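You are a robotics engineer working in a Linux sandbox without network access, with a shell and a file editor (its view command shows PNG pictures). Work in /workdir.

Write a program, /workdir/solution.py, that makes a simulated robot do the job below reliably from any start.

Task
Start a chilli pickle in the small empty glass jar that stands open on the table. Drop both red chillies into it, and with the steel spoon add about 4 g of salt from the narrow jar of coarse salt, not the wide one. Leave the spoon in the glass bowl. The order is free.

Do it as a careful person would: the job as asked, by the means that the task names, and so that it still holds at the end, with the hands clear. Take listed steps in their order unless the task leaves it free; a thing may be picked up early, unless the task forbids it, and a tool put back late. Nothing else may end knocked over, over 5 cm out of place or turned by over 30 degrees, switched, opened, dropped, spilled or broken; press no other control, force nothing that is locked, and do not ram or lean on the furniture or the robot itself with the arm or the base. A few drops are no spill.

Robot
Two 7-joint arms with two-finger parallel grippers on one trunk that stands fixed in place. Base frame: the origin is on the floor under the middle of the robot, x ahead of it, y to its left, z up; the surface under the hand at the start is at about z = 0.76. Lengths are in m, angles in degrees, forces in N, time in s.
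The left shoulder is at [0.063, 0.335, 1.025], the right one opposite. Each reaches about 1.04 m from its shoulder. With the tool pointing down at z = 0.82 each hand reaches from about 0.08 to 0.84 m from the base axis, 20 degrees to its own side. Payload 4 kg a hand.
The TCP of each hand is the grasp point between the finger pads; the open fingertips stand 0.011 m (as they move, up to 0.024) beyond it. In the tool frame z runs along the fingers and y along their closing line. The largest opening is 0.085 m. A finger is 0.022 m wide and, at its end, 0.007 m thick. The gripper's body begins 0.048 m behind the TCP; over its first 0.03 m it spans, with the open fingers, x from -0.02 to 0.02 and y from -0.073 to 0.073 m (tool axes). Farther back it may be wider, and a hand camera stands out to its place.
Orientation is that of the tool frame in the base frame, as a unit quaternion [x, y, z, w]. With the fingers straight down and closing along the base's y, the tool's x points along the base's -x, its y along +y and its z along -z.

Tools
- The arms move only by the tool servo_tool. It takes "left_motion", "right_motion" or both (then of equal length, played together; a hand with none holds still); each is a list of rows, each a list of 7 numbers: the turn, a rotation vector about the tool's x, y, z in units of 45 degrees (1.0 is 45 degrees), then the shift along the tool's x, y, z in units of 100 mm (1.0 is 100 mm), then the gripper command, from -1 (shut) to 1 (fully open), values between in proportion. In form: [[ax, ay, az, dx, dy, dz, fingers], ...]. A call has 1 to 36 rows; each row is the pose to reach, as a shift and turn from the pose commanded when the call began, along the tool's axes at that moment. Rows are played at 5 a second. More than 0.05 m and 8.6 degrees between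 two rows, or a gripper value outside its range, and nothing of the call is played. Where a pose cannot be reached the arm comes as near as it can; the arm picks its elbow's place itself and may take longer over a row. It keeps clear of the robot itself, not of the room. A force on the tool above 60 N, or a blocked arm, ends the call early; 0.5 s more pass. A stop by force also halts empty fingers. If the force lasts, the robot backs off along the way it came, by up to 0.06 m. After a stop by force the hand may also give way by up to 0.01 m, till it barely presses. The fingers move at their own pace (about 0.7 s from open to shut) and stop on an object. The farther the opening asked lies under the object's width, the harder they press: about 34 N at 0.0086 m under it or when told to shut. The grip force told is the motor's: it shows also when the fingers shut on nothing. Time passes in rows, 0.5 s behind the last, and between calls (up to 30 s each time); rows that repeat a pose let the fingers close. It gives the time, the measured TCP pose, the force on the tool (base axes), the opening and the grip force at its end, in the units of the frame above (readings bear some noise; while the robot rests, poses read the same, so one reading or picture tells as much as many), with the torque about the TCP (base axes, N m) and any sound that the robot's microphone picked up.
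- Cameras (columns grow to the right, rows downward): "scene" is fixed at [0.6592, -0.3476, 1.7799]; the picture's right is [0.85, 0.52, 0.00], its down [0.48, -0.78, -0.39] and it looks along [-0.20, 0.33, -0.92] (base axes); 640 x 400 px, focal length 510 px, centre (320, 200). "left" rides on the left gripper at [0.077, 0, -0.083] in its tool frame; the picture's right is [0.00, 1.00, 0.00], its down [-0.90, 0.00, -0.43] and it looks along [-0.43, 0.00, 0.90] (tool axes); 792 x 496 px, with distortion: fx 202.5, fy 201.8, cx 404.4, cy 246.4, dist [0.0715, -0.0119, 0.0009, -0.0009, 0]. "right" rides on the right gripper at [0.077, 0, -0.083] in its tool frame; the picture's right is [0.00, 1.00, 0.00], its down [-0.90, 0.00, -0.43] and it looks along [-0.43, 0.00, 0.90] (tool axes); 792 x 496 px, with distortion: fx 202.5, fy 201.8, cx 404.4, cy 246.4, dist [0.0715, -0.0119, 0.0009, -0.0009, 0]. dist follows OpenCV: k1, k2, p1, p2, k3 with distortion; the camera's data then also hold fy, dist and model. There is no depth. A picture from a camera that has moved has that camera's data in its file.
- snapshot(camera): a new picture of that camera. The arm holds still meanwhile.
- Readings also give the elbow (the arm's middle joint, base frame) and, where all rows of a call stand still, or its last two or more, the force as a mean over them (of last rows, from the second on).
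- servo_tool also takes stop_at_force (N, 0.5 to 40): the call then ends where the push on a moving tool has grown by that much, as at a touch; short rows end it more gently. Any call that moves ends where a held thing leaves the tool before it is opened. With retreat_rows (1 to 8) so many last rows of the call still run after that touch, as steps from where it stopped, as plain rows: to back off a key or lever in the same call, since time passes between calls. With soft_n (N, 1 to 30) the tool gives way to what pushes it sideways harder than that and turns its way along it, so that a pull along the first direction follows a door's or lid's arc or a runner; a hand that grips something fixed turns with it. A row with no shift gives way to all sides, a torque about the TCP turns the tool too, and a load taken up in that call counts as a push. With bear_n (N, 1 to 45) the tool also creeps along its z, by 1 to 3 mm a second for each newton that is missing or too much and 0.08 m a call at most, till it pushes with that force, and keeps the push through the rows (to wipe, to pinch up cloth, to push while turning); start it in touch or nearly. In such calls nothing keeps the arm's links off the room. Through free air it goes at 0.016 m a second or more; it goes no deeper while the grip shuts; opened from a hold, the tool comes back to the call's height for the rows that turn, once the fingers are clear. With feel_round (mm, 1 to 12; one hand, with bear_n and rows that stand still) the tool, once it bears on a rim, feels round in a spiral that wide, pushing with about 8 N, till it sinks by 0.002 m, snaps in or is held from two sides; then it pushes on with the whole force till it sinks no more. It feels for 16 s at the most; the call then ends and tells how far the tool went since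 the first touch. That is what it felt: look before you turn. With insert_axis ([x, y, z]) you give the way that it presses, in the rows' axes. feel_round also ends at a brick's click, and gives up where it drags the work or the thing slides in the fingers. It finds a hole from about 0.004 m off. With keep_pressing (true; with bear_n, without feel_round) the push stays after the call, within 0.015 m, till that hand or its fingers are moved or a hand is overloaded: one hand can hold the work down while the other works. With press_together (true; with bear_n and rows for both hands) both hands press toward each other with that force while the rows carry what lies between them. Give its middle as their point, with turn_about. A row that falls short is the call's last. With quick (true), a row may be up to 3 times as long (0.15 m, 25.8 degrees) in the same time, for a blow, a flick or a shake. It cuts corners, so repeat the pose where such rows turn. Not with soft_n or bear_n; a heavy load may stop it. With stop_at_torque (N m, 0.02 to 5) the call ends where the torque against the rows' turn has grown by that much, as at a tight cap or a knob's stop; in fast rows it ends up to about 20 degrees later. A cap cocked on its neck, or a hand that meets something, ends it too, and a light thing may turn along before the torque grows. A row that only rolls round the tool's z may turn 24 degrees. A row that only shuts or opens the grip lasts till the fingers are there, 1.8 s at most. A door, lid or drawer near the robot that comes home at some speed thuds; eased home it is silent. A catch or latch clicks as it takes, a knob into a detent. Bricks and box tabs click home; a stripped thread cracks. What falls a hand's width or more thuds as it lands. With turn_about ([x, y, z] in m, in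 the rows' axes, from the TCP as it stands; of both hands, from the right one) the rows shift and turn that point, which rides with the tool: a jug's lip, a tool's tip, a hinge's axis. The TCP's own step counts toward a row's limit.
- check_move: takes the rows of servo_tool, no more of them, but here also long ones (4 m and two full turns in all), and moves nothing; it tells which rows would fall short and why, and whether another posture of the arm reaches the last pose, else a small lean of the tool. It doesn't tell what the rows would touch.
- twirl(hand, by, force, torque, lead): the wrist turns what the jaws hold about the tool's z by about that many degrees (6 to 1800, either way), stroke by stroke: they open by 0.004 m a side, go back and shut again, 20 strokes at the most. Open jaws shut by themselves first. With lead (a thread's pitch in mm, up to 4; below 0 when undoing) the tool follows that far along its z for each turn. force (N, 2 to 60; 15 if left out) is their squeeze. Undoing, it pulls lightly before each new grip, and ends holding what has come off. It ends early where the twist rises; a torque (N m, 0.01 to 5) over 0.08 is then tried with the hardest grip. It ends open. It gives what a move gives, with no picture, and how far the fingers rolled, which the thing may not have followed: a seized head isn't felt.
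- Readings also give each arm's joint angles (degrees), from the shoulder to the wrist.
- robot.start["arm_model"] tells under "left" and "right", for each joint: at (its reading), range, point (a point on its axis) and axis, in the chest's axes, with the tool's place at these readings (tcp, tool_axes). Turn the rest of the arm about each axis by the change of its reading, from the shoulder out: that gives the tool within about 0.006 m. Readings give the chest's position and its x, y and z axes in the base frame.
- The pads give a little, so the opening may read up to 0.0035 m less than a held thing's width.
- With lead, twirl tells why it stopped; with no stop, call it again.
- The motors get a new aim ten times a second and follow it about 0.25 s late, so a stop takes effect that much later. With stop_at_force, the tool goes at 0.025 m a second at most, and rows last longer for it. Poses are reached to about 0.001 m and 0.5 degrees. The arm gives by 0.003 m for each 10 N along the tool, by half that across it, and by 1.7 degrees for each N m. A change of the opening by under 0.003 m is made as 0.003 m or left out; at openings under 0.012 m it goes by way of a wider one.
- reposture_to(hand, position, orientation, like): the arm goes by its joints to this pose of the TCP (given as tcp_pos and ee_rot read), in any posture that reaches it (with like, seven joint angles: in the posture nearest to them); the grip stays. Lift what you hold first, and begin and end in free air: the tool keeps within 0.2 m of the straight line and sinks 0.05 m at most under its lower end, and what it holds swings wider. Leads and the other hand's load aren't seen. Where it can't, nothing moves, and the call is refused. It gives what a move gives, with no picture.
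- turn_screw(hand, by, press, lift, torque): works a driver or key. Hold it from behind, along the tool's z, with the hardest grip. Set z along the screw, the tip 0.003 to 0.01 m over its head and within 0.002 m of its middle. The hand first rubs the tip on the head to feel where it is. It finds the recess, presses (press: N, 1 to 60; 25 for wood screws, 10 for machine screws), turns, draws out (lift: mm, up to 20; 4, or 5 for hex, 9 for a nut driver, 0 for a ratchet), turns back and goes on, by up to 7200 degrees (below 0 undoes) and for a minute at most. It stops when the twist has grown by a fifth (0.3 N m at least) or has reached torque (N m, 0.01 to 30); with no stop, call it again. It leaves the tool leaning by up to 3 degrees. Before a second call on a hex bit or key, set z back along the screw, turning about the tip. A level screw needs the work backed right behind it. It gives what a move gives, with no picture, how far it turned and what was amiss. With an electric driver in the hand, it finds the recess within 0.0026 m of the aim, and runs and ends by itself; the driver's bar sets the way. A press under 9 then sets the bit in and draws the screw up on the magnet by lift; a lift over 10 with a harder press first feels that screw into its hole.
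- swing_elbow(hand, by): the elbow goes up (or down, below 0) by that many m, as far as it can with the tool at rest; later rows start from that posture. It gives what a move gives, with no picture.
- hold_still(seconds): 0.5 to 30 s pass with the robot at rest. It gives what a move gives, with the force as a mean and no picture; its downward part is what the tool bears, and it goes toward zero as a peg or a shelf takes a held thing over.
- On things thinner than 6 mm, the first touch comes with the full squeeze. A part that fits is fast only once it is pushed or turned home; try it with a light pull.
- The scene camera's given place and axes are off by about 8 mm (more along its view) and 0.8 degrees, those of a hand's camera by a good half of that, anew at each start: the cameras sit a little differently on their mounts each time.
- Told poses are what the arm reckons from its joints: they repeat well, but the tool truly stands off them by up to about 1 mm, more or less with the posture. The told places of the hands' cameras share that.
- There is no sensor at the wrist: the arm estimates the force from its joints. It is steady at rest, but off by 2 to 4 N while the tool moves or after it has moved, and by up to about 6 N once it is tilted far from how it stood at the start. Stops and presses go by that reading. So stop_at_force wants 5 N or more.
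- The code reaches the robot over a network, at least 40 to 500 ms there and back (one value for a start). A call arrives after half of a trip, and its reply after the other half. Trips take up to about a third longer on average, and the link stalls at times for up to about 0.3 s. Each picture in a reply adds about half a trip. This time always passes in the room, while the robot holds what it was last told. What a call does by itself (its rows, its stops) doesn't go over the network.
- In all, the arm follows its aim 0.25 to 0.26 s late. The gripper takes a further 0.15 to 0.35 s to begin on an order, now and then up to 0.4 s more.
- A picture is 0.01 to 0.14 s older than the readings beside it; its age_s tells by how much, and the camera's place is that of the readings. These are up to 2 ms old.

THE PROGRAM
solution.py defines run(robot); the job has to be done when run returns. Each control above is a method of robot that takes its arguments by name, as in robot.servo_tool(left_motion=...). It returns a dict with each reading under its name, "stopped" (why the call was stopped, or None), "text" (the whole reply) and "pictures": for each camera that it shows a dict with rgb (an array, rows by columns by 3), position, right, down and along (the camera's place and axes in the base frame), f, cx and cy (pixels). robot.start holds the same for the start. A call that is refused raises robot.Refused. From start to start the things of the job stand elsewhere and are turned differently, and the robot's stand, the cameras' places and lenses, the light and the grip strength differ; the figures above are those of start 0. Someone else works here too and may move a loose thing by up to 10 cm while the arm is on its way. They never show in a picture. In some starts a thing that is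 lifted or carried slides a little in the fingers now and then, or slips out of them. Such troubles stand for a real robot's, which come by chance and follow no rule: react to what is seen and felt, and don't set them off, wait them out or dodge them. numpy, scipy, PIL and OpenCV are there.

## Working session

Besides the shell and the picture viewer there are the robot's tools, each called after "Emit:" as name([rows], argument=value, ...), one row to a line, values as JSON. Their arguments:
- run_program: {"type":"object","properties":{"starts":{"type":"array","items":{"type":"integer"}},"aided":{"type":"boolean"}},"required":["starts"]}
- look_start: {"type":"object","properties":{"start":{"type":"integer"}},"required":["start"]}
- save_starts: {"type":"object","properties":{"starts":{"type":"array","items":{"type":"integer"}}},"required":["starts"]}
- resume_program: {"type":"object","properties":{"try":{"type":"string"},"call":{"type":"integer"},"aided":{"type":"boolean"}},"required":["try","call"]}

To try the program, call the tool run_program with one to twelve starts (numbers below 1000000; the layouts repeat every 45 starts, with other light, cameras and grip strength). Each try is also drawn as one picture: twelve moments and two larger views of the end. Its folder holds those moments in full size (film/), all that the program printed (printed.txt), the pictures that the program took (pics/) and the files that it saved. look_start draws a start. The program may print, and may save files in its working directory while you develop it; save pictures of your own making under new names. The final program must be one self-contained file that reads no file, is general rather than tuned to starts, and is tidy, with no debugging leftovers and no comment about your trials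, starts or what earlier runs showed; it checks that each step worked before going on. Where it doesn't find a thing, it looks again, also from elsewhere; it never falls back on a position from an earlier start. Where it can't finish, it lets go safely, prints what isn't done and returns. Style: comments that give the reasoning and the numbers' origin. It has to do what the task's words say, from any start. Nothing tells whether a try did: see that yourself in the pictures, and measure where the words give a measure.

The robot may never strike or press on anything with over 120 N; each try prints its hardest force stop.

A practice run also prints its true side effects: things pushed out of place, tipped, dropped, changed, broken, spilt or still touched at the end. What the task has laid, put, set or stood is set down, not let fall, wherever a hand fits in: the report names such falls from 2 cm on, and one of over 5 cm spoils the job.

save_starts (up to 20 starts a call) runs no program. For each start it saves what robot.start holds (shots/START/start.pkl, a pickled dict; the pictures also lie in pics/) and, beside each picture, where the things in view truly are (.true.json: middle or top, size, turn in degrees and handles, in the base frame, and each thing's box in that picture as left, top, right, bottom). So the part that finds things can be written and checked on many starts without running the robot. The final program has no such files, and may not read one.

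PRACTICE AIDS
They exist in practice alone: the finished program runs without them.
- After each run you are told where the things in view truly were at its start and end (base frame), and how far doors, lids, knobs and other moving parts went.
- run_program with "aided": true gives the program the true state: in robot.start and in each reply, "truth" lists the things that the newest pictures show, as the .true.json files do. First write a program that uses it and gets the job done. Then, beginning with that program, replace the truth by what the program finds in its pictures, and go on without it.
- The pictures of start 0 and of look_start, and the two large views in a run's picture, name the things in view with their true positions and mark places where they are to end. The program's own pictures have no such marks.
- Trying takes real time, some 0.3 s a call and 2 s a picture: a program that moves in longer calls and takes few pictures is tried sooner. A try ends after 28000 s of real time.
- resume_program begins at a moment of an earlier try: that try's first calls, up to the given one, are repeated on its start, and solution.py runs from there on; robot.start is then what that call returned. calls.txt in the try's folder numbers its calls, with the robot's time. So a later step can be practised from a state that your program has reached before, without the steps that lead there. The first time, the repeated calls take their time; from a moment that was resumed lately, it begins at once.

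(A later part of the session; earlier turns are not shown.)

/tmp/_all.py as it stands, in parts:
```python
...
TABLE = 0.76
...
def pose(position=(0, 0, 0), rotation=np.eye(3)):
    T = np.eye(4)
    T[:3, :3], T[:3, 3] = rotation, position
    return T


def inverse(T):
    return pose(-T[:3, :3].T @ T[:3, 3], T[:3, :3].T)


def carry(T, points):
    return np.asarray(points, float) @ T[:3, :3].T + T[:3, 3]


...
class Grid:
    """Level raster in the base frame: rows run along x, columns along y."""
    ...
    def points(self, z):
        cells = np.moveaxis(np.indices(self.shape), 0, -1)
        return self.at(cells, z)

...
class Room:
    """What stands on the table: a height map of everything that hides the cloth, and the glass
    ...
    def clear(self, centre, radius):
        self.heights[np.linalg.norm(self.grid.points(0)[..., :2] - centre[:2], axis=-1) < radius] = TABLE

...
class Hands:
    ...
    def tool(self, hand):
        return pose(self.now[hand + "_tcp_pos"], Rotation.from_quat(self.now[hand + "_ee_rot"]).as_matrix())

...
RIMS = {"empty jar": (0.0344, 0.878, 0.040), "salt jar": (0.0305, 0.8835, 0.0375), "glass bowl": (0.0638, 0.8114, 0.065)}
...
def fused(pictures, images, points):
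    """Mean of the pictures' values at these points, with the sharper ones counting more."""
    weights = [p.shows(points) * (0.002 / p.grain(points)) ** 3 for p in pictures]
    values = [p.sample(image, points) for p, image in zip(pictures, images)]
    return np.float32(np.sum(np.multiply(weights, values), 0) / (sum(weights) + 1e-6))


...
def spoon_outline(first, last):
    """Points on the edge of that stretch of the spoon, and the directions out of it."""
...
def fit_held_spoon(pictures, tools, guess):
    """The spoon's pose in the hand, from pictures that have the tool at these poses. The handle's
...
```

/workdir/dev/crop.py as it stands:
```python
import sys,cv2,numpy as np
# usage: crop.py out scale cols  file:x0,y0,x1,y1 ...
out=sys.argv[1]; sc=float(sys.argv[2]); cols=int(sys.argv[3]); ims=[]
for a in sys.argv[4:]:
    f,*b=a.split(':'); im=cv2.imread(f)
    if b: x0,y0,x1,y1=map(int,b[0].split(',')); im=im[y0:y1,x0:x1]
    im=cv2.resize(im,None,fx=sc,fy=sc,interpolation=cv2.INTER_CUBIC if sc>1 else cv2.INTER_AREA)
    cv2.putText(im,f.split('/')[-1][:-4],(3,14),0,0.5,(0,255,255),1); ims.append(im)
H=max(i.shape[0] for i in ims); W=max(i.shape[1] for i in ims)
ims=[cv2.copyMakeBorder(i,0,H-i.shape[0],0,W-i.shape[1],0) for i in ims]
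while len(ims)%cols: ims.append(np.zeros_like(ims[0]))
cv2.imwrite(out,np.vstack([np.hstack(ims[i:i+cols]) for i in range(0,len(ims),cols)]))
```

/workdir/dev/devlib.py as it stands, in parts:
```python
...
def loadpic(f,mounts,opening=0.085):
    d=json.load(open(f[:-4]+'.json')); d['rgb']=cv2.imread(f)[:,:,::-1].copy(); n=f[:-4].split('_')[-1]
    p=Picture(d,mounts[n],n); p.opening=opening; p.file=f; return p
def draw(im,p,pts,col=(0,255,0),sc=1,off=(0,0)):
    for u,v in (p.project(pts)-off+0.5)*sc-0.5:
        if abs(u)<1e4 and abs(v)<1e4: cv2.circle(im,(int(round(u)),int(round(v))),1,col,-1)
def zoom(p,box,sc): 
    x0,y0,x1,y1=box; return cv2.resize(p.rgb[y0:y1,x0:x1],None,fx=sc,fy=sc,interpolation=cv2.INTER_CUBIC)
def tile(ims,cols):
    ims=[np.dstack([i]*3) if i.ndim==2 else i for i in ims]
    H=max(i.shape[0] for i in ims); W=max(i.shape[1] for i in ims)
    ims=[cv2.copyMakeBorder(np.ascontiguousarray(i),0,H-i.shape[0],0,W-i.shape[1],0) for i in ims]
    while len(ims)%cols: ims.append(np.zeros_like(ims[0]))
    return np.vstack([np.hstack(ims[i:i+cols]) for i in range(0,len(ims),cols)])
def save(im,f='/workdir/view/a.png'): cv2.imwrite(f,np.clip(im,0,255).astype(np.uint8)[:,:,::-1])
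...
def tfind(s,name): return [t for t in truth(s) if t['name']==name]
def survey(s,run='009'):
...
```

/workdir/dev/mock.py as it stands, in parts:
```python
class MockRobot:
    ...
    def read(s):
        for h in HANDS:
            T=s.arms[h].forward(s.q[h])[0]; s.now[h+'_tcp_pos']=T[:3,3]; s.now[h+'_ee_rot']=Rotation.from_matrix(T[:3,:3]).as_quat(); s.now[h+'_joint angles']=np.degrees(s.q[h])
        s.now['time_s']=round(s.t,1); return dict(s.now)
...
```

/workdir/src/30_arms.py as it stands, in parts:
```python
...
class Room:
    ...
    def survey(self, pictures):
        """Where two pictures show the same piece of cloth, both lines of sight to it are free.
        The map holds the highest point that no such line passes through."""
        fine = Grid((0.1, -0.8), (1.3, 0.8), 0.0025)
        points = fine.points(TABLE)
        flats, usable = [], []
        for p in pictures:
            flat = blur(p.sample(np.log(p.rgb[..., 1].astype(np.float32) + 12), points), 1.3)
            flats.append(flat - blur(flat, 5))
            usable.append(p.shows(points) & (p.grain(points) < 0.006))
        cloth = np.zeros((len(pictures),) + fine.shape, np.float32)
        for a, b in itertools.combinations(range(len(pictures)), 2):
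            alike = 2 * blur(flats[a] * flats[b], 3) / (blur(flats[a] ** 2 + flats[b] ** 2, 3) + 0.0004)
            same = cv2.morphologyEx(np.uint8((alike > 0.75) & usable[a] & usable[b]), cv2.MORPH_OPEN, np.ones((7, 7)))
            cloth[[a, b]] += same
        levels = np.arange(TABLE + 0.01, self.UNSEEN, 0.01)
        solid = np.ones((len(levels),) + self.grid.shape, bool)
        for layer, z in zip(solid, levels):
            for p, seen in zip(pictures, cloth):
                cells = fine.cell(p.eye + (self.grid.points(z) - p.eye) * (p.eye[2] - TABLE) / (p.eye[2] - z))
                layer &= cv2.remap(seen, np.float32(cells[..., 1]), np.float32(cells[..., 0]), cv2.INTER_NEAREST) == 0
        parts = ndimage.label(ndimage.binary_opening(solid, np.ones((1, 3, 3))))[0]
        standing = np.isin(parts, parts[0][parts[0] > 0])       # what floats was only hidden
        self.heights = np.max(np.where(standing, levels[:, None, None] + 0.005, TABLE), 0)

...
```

View /workdir/view/a.png

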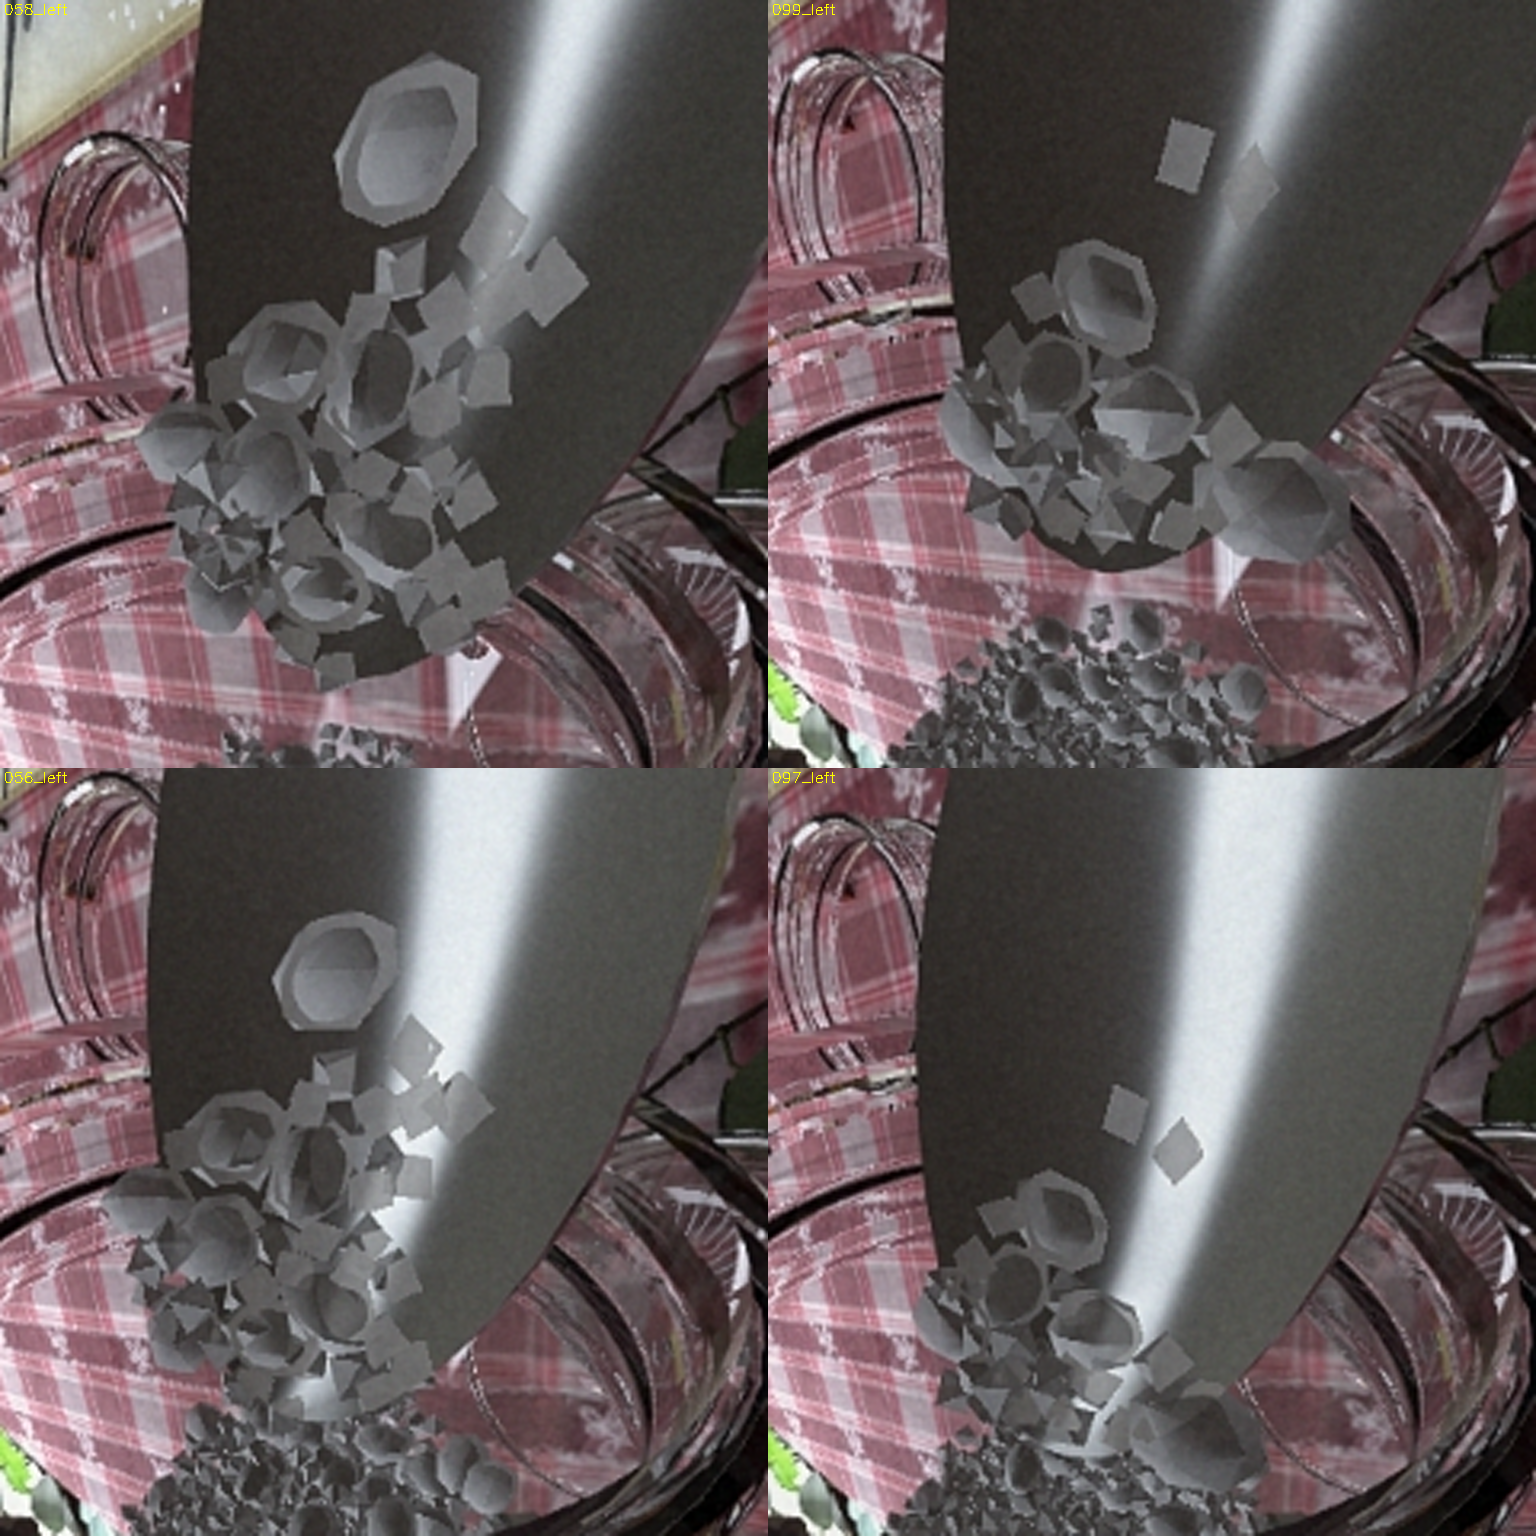

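View /workdir/view/b.png

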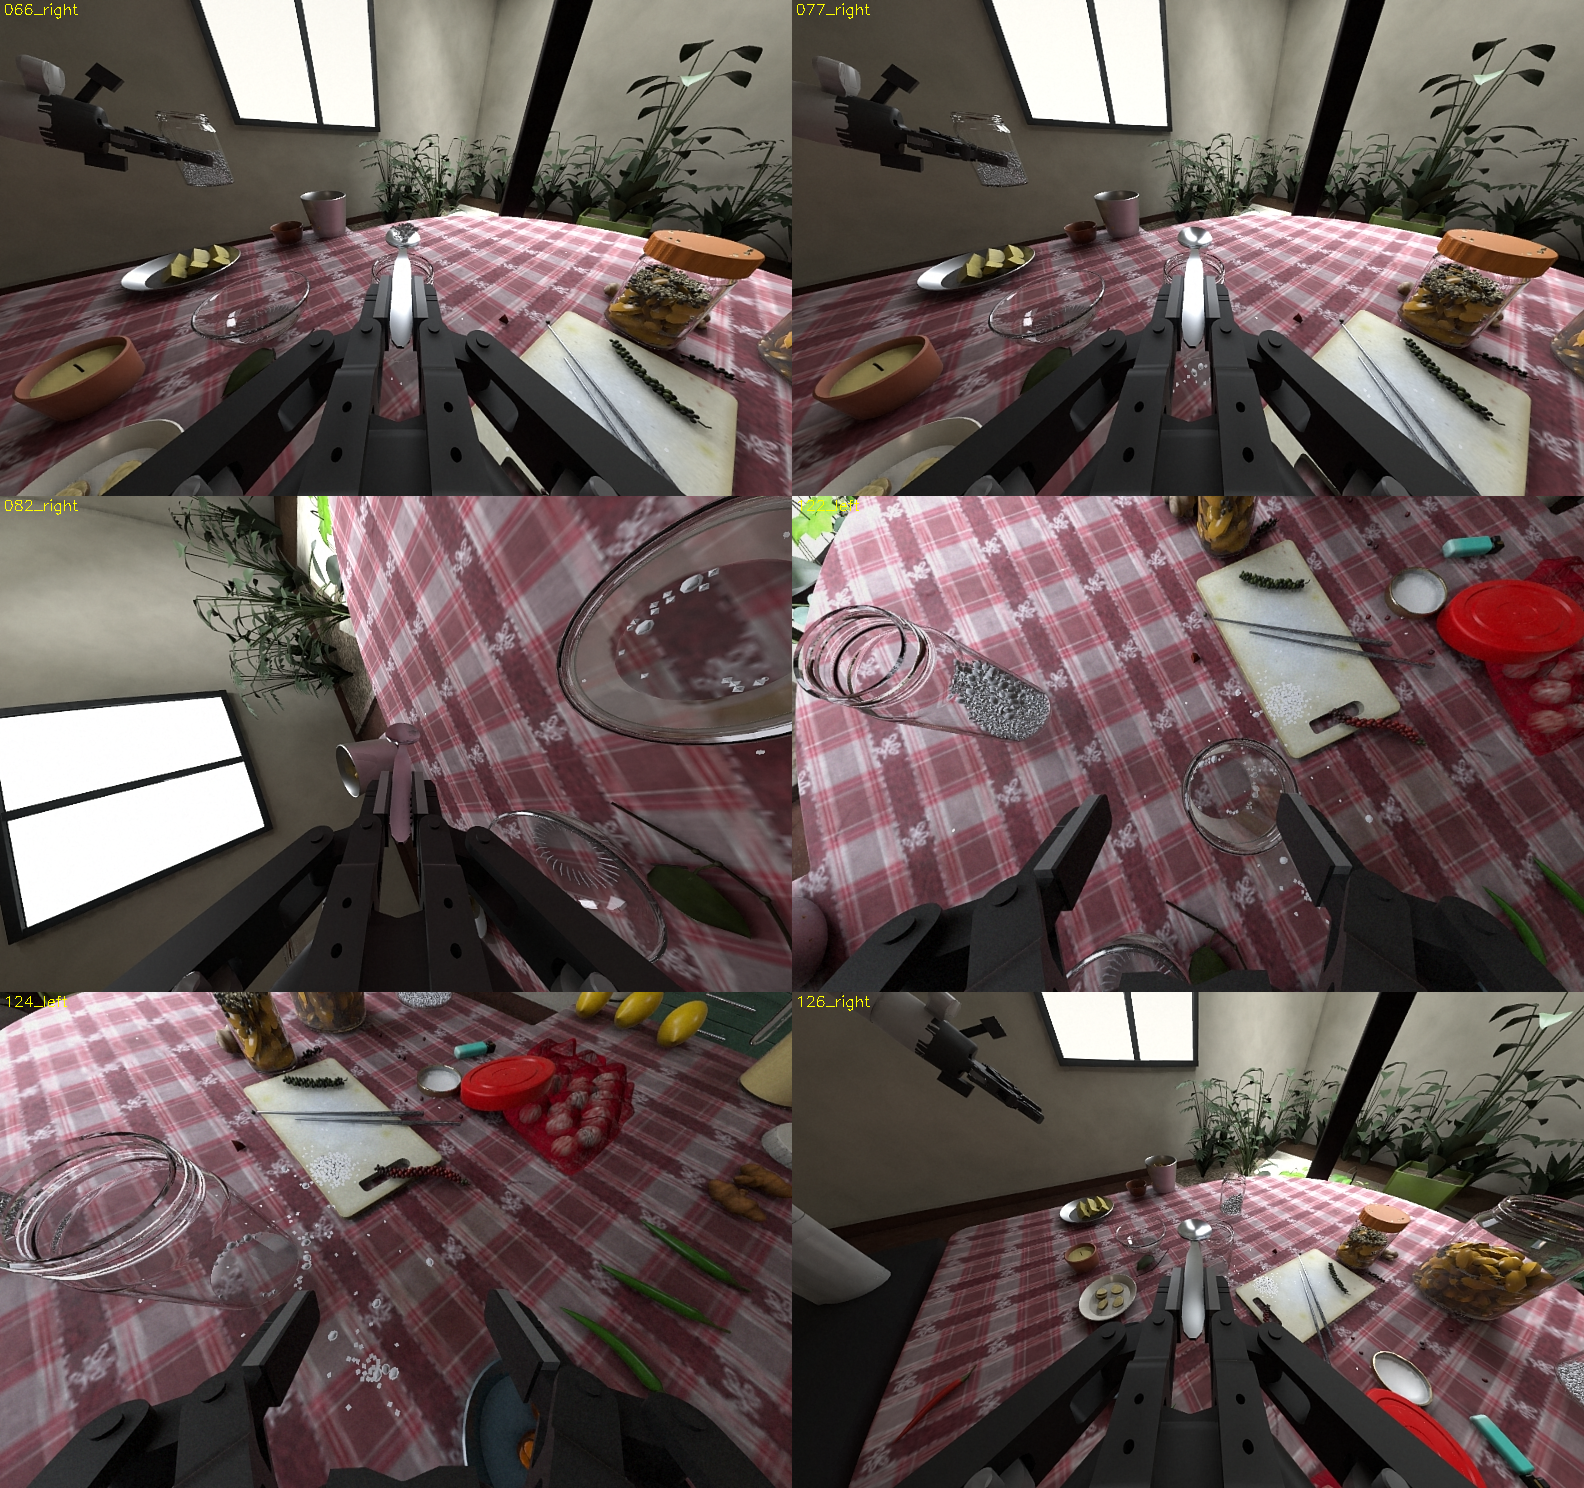

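```bash
cd /workdir && ls runs/011_start9/pics runs/011_start4/pics | grep png | tr '\n' ' '; P=runs/011_start9/pics; Q=runs/011_start4/pics; a=$(ls $P/*left.png | tail -1); b=$(ls $P/*right.png | tail -1); c=$(ls $Q/*left.png | tail -1); d=$(ls $Q/*_right.png | sed -n 7p); echo $a $b $c $d;  python3 dev/crop.py view/a.png 2.6 2 $a:300,0,600,300 $c:300,0,600,300 $b:255,100,555,400 $d:255,100,555,400; tail -c 900 runs/011_start6/log.txt
```

```text
000_left.png 000_right.png 000_scene.png 003_left.png 006_right.png 008_right.png 011_left.png 015_left.png 030_right.png 037_right.png 040_left.png 045_left.png 049_left.png 050_right.png 053_left.png 058_left.png 060_left.png 063_right.png 068_right.png 072_right.png 074_right.png 077_right.png 081_right.png 083_right.png 087_right.png 089_right.png 000_left.png 000_right.png 000_scene.png 003_left.png 006_right.png 008_right.png 010_left.png 014_left.png 028_right.png 035_right.png 039_left.png 044_left.png 048_left.png 049_right.png 052_left.png 057_left.png 059_left.png 061_right.png runs/011_start9/pics/059_left.png runs/011_start9/pics/061_right.png runs/011_start4/pics/060_left.png runs/011_start4/pics/063_right.png
np.float64(0.2848497153818845)) 177.2
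   held jar [ 0.068  -0.0007 -0.0241 20.5166] 0.48 [0.48, 0.48, 0.47, 0.21, 0.36, 0.18, 0.21]
back 191.7 [13, 56, 1, 86, 2, -31, -2] [-38, 32, -11, 112, -80, 72, 141] 0.0851 0.0131
   held spoon [ 0.0054  0.001  -0.0204 -1.9388  0.3395] 0.29
   check glass bowl [-0.002  -0.0005  0.    ] 0.41
laid 210.0 [4, -2, 4, 122, -1, 20, 1] [-9, 43, -18, 115, -102, 48, 159] 0.0851 0.036
   spoon [247.64     0.0786   0.0558  24.4972   0.0003] 0.44
[{'name': 'empty jar', 'centre': [0.749, -0.066, 0.819], 'size': [0.08, 0.08, 0.118], 'yaw': 56.0, 'tilt': 0, 'foot_top_z': [0.76, 0.878]}, {'name': 'spoon', 'centre': [0.621, 0.07, 0.799], 'size': [0.168, 0.037, 0.014], 'yaw': -112.0, 'tilt': 24, 'foot_top_z': [0.758, 0.84]}, {'name': 'salt jar', 'centre': [0.956, 0.12, 0.821], 'size': [0.076, 0.076, 0.123], 'yaw': -77.0, 'tilt': 0, 'foot_top_z': [0.76, 0.883]}] taken
```

View /workdir/view/a.png

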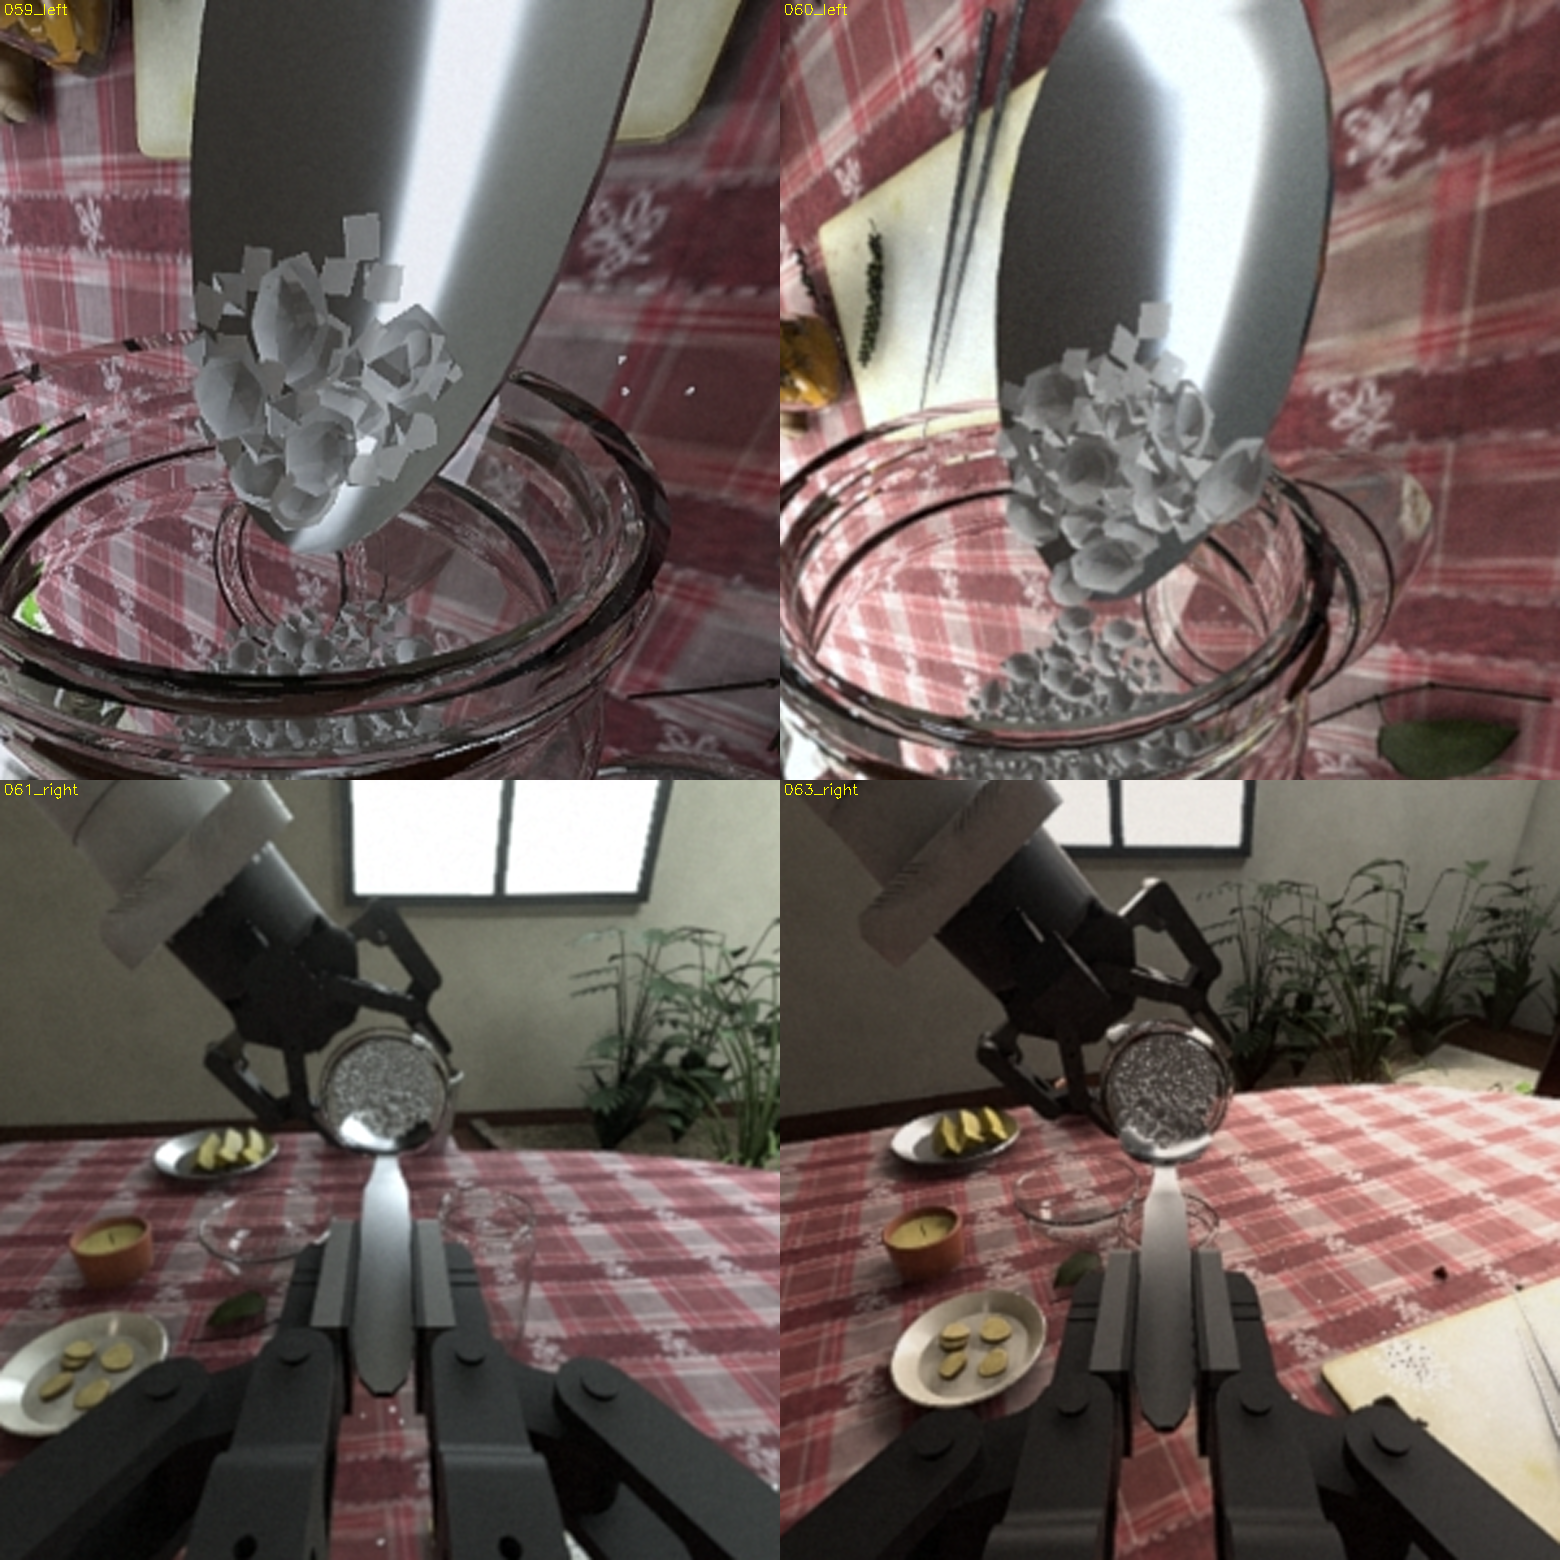

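```bash
cd /workdir && P=runs/011_start6/pics; python3 dev/crop.py view/a.png 4 2 $P/124_left.png:270,250,470,440 $P/082_right.png:592,50,792,240 $P/122_left.png:370,220,570,410 $P/124_left.png:190,170,390,360
```

```text
(no output)
```

View /workdir/view/a.png

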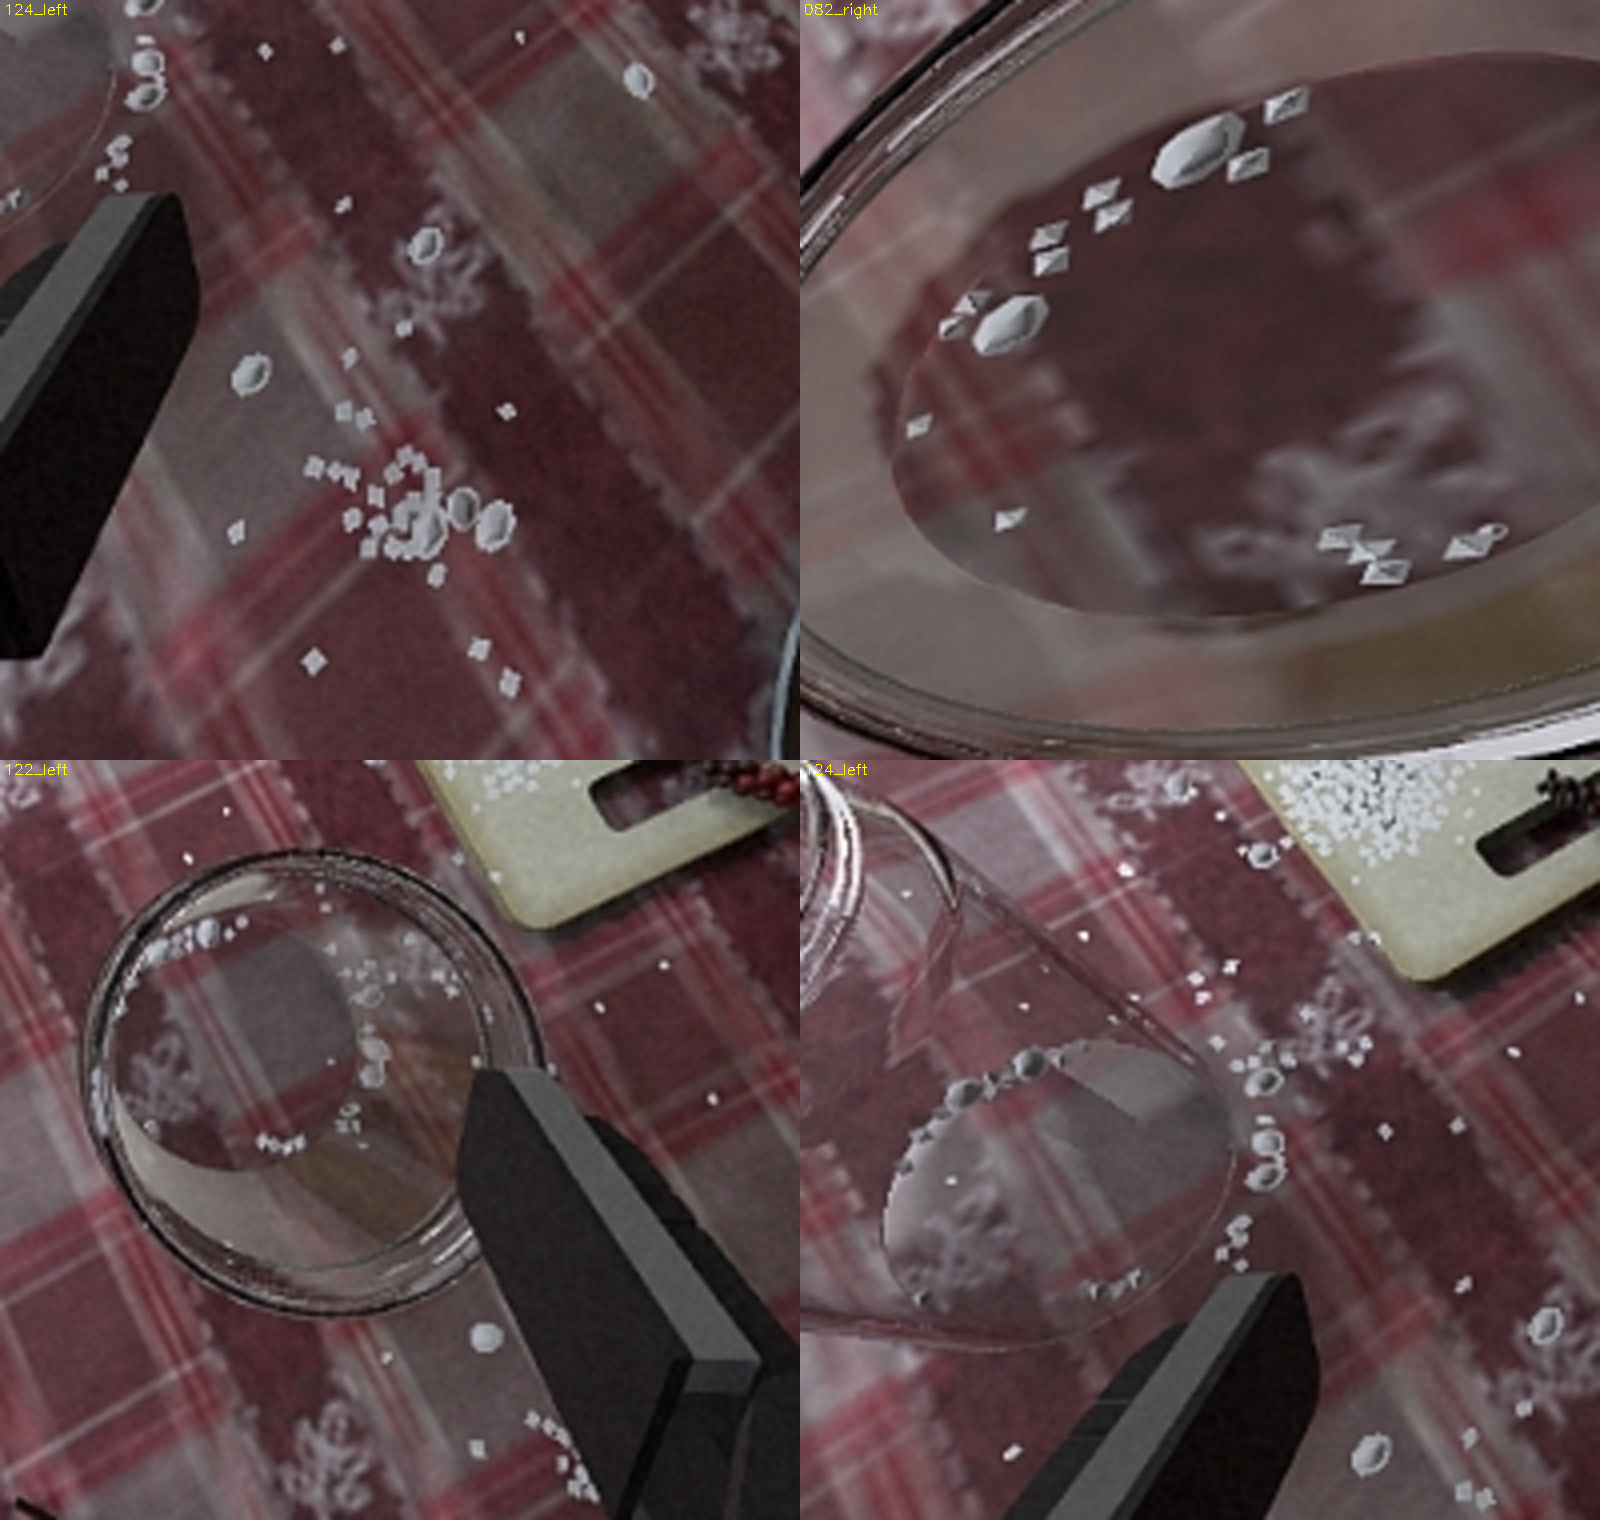

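```bash
cd /workdir
cat >> dev/devlib.py <<'E'
CAM=pose((0.077,0,-0.083),Rotation.from_matrix(np.column_stack([[0,1,0],[-.9026,0,-.4305],[-.4305,0,.9026]])).as_matrix())
def runpics(s,run):
    P=survey(s,run); m={p.name:p.mount for p in P}; out={}
    for f in sorted(glob.glob(f'/workdir/runs/{run}_start{s}/pics/*.png')):
        if 'scene' in f: continue
        p=loadpic(f,m); p.tool=p.told@inverse(CAM); out[os.path.basename(f)[:3] if '000' not in os.path.basename(f) else p.name]=p
    return out
E
cat > /tmp/c.py <<'E'
exec(open('/workdir/dev/devlib.py').read())
ims=[]
for s in (1,9):
    P=survey(s,'011'); R=Room(); R.survey(P)
    for n in RIMS: R.clear(np.array(tfind(s,n)[0]['centre']),RIMS[n][2]+0.03)
    im=cv2.applyColorMap(np.uint8((R.heights-TABLE)/0.13*255),cv2.COLORMAP_JET)[:,:,::-1].copy()
    g=Grid((0.1,-0.8),(1.3,0.8),0.005); top=np.dstack([fused(P,[p.rgb[...,c].astype(np.float32) for p in P],g.points(TABLE)) for c in range(3)])
    im=np.where((R.heights>TABLE)[...,None],0.6*im+0.4*top,top*1.3)
    ims.append(cv2.resize(im[::-1,::-1],None,fx=2.4,fy=2.4,interpolation=cv2.INTER_NEAREST))
Q=runpics(4,'011')
for k in ('037','050'):
    p=Q[k]; p.opening=0.013; H,fit=fit_held_spoon([p],[p.tool],pose((0,0,-0.017)))
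    box=(330,190,480,330); im=zoom(p,box,4); draw(im,p,carry(p.tool@H,spoon_outline(0,1)[0]),(0,255,0),sc=4,off=box[:2]); ims.append(im)
save(tile(ims,2))
E
python3 /tmp/c.py
```

```text
cal 1 751 3.6
cal 9 731 3.3
cal 4 719 3.3
   held spoon [ 0.001   0.0003 -0.0152 -7.6282 -0.2553] 0.14
   held spoon [ 0.0009 -0.0001 -0.0125 -8.0524 -0.1856] 0.17
```

View /workdir/view/a.png

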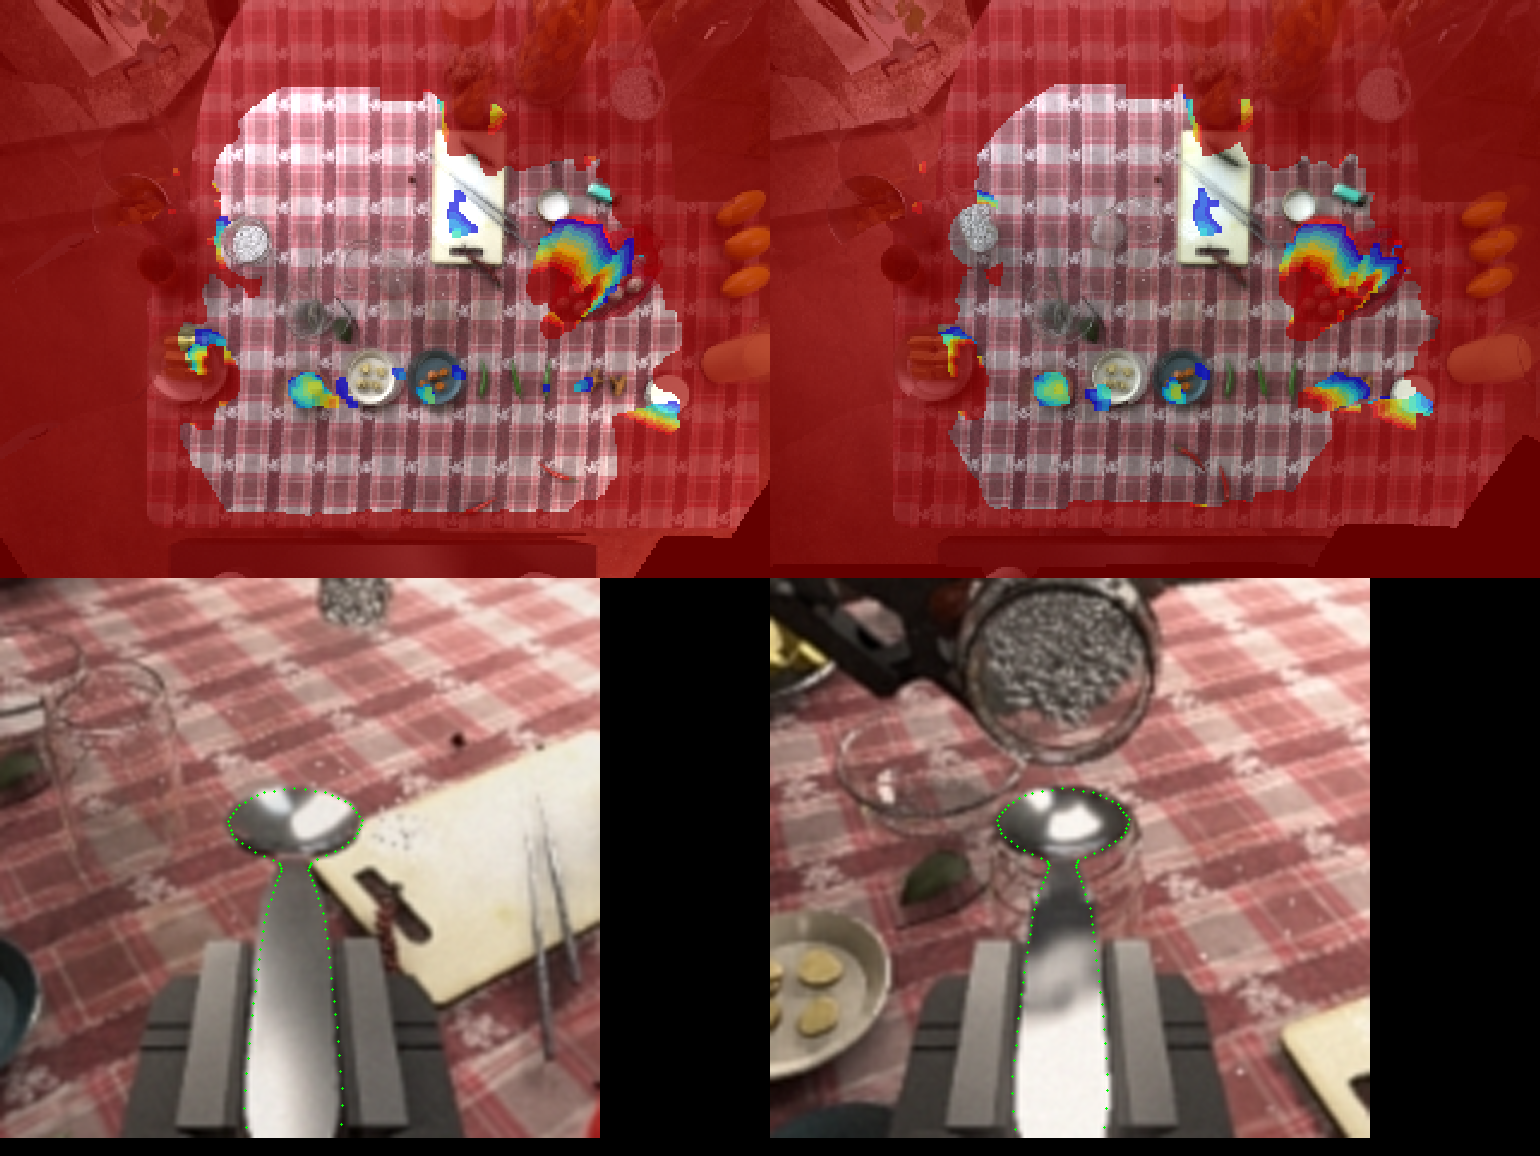

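```bash
cd /workdir && python3 - <<'E'
f='src/30_arms.py'; s=open(f).read()
old=s[s.index("        parts = ndimage.label(ndimage.binary_opening(solid"):s.index("        self.heights = np.max(np.where(standing")]
s=s.replace(old,'''        # What floats was only hidden: a thing stands on the table, and overhangs its foot by 15 mm at most.
        solid = ndimage.binary_opening(solid, np.ones((1, 3, 3)))
        standing = solid & ndimage.maximum_filter(np.logical_and.accumulate(solid), (1, 7, 7))
''')
open(f,'w').write(s)
E
cat > /tmp/c.py <<'E'
exec(open('/workdir/dev/devlib.py').read())
ims=[]
for s,run in ((1,'011'),(9,'011'),(4,'011'),(18,'009')):
    P=survey(s,run); R=Room(); R.survey(P)
    for n in RIMS: R.clear(np.array(tfind(s,n)[0]['centre']),RIMS[n][2]+0.03)
    im=cv2.applyColorMap(np.uint8((R.heights-TABLE)/0.13*255),cv2.COLORMAP_JET)[:,:,::-1].copy()
    g=Grid((0.1,-0.8),(1.3,0.8),0.005); top=np.dstack([fused(P,[p.rgb[...,c].astype(np.float32) for p in P],g.points(TABLE)) for c in range(3)])
    im=np.where((R.heights>TABLE)[...,None],0.4*im+0.6*top,top*1.3)
    ims.append(cv2.resize(im[::-1,::-1],None,fx=2,fy=2,interpolation=cv2.INTER_NEAREST))
save(tile(ims,2))
E
python3 /tmp/c.py
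```

```text
(no output)
```

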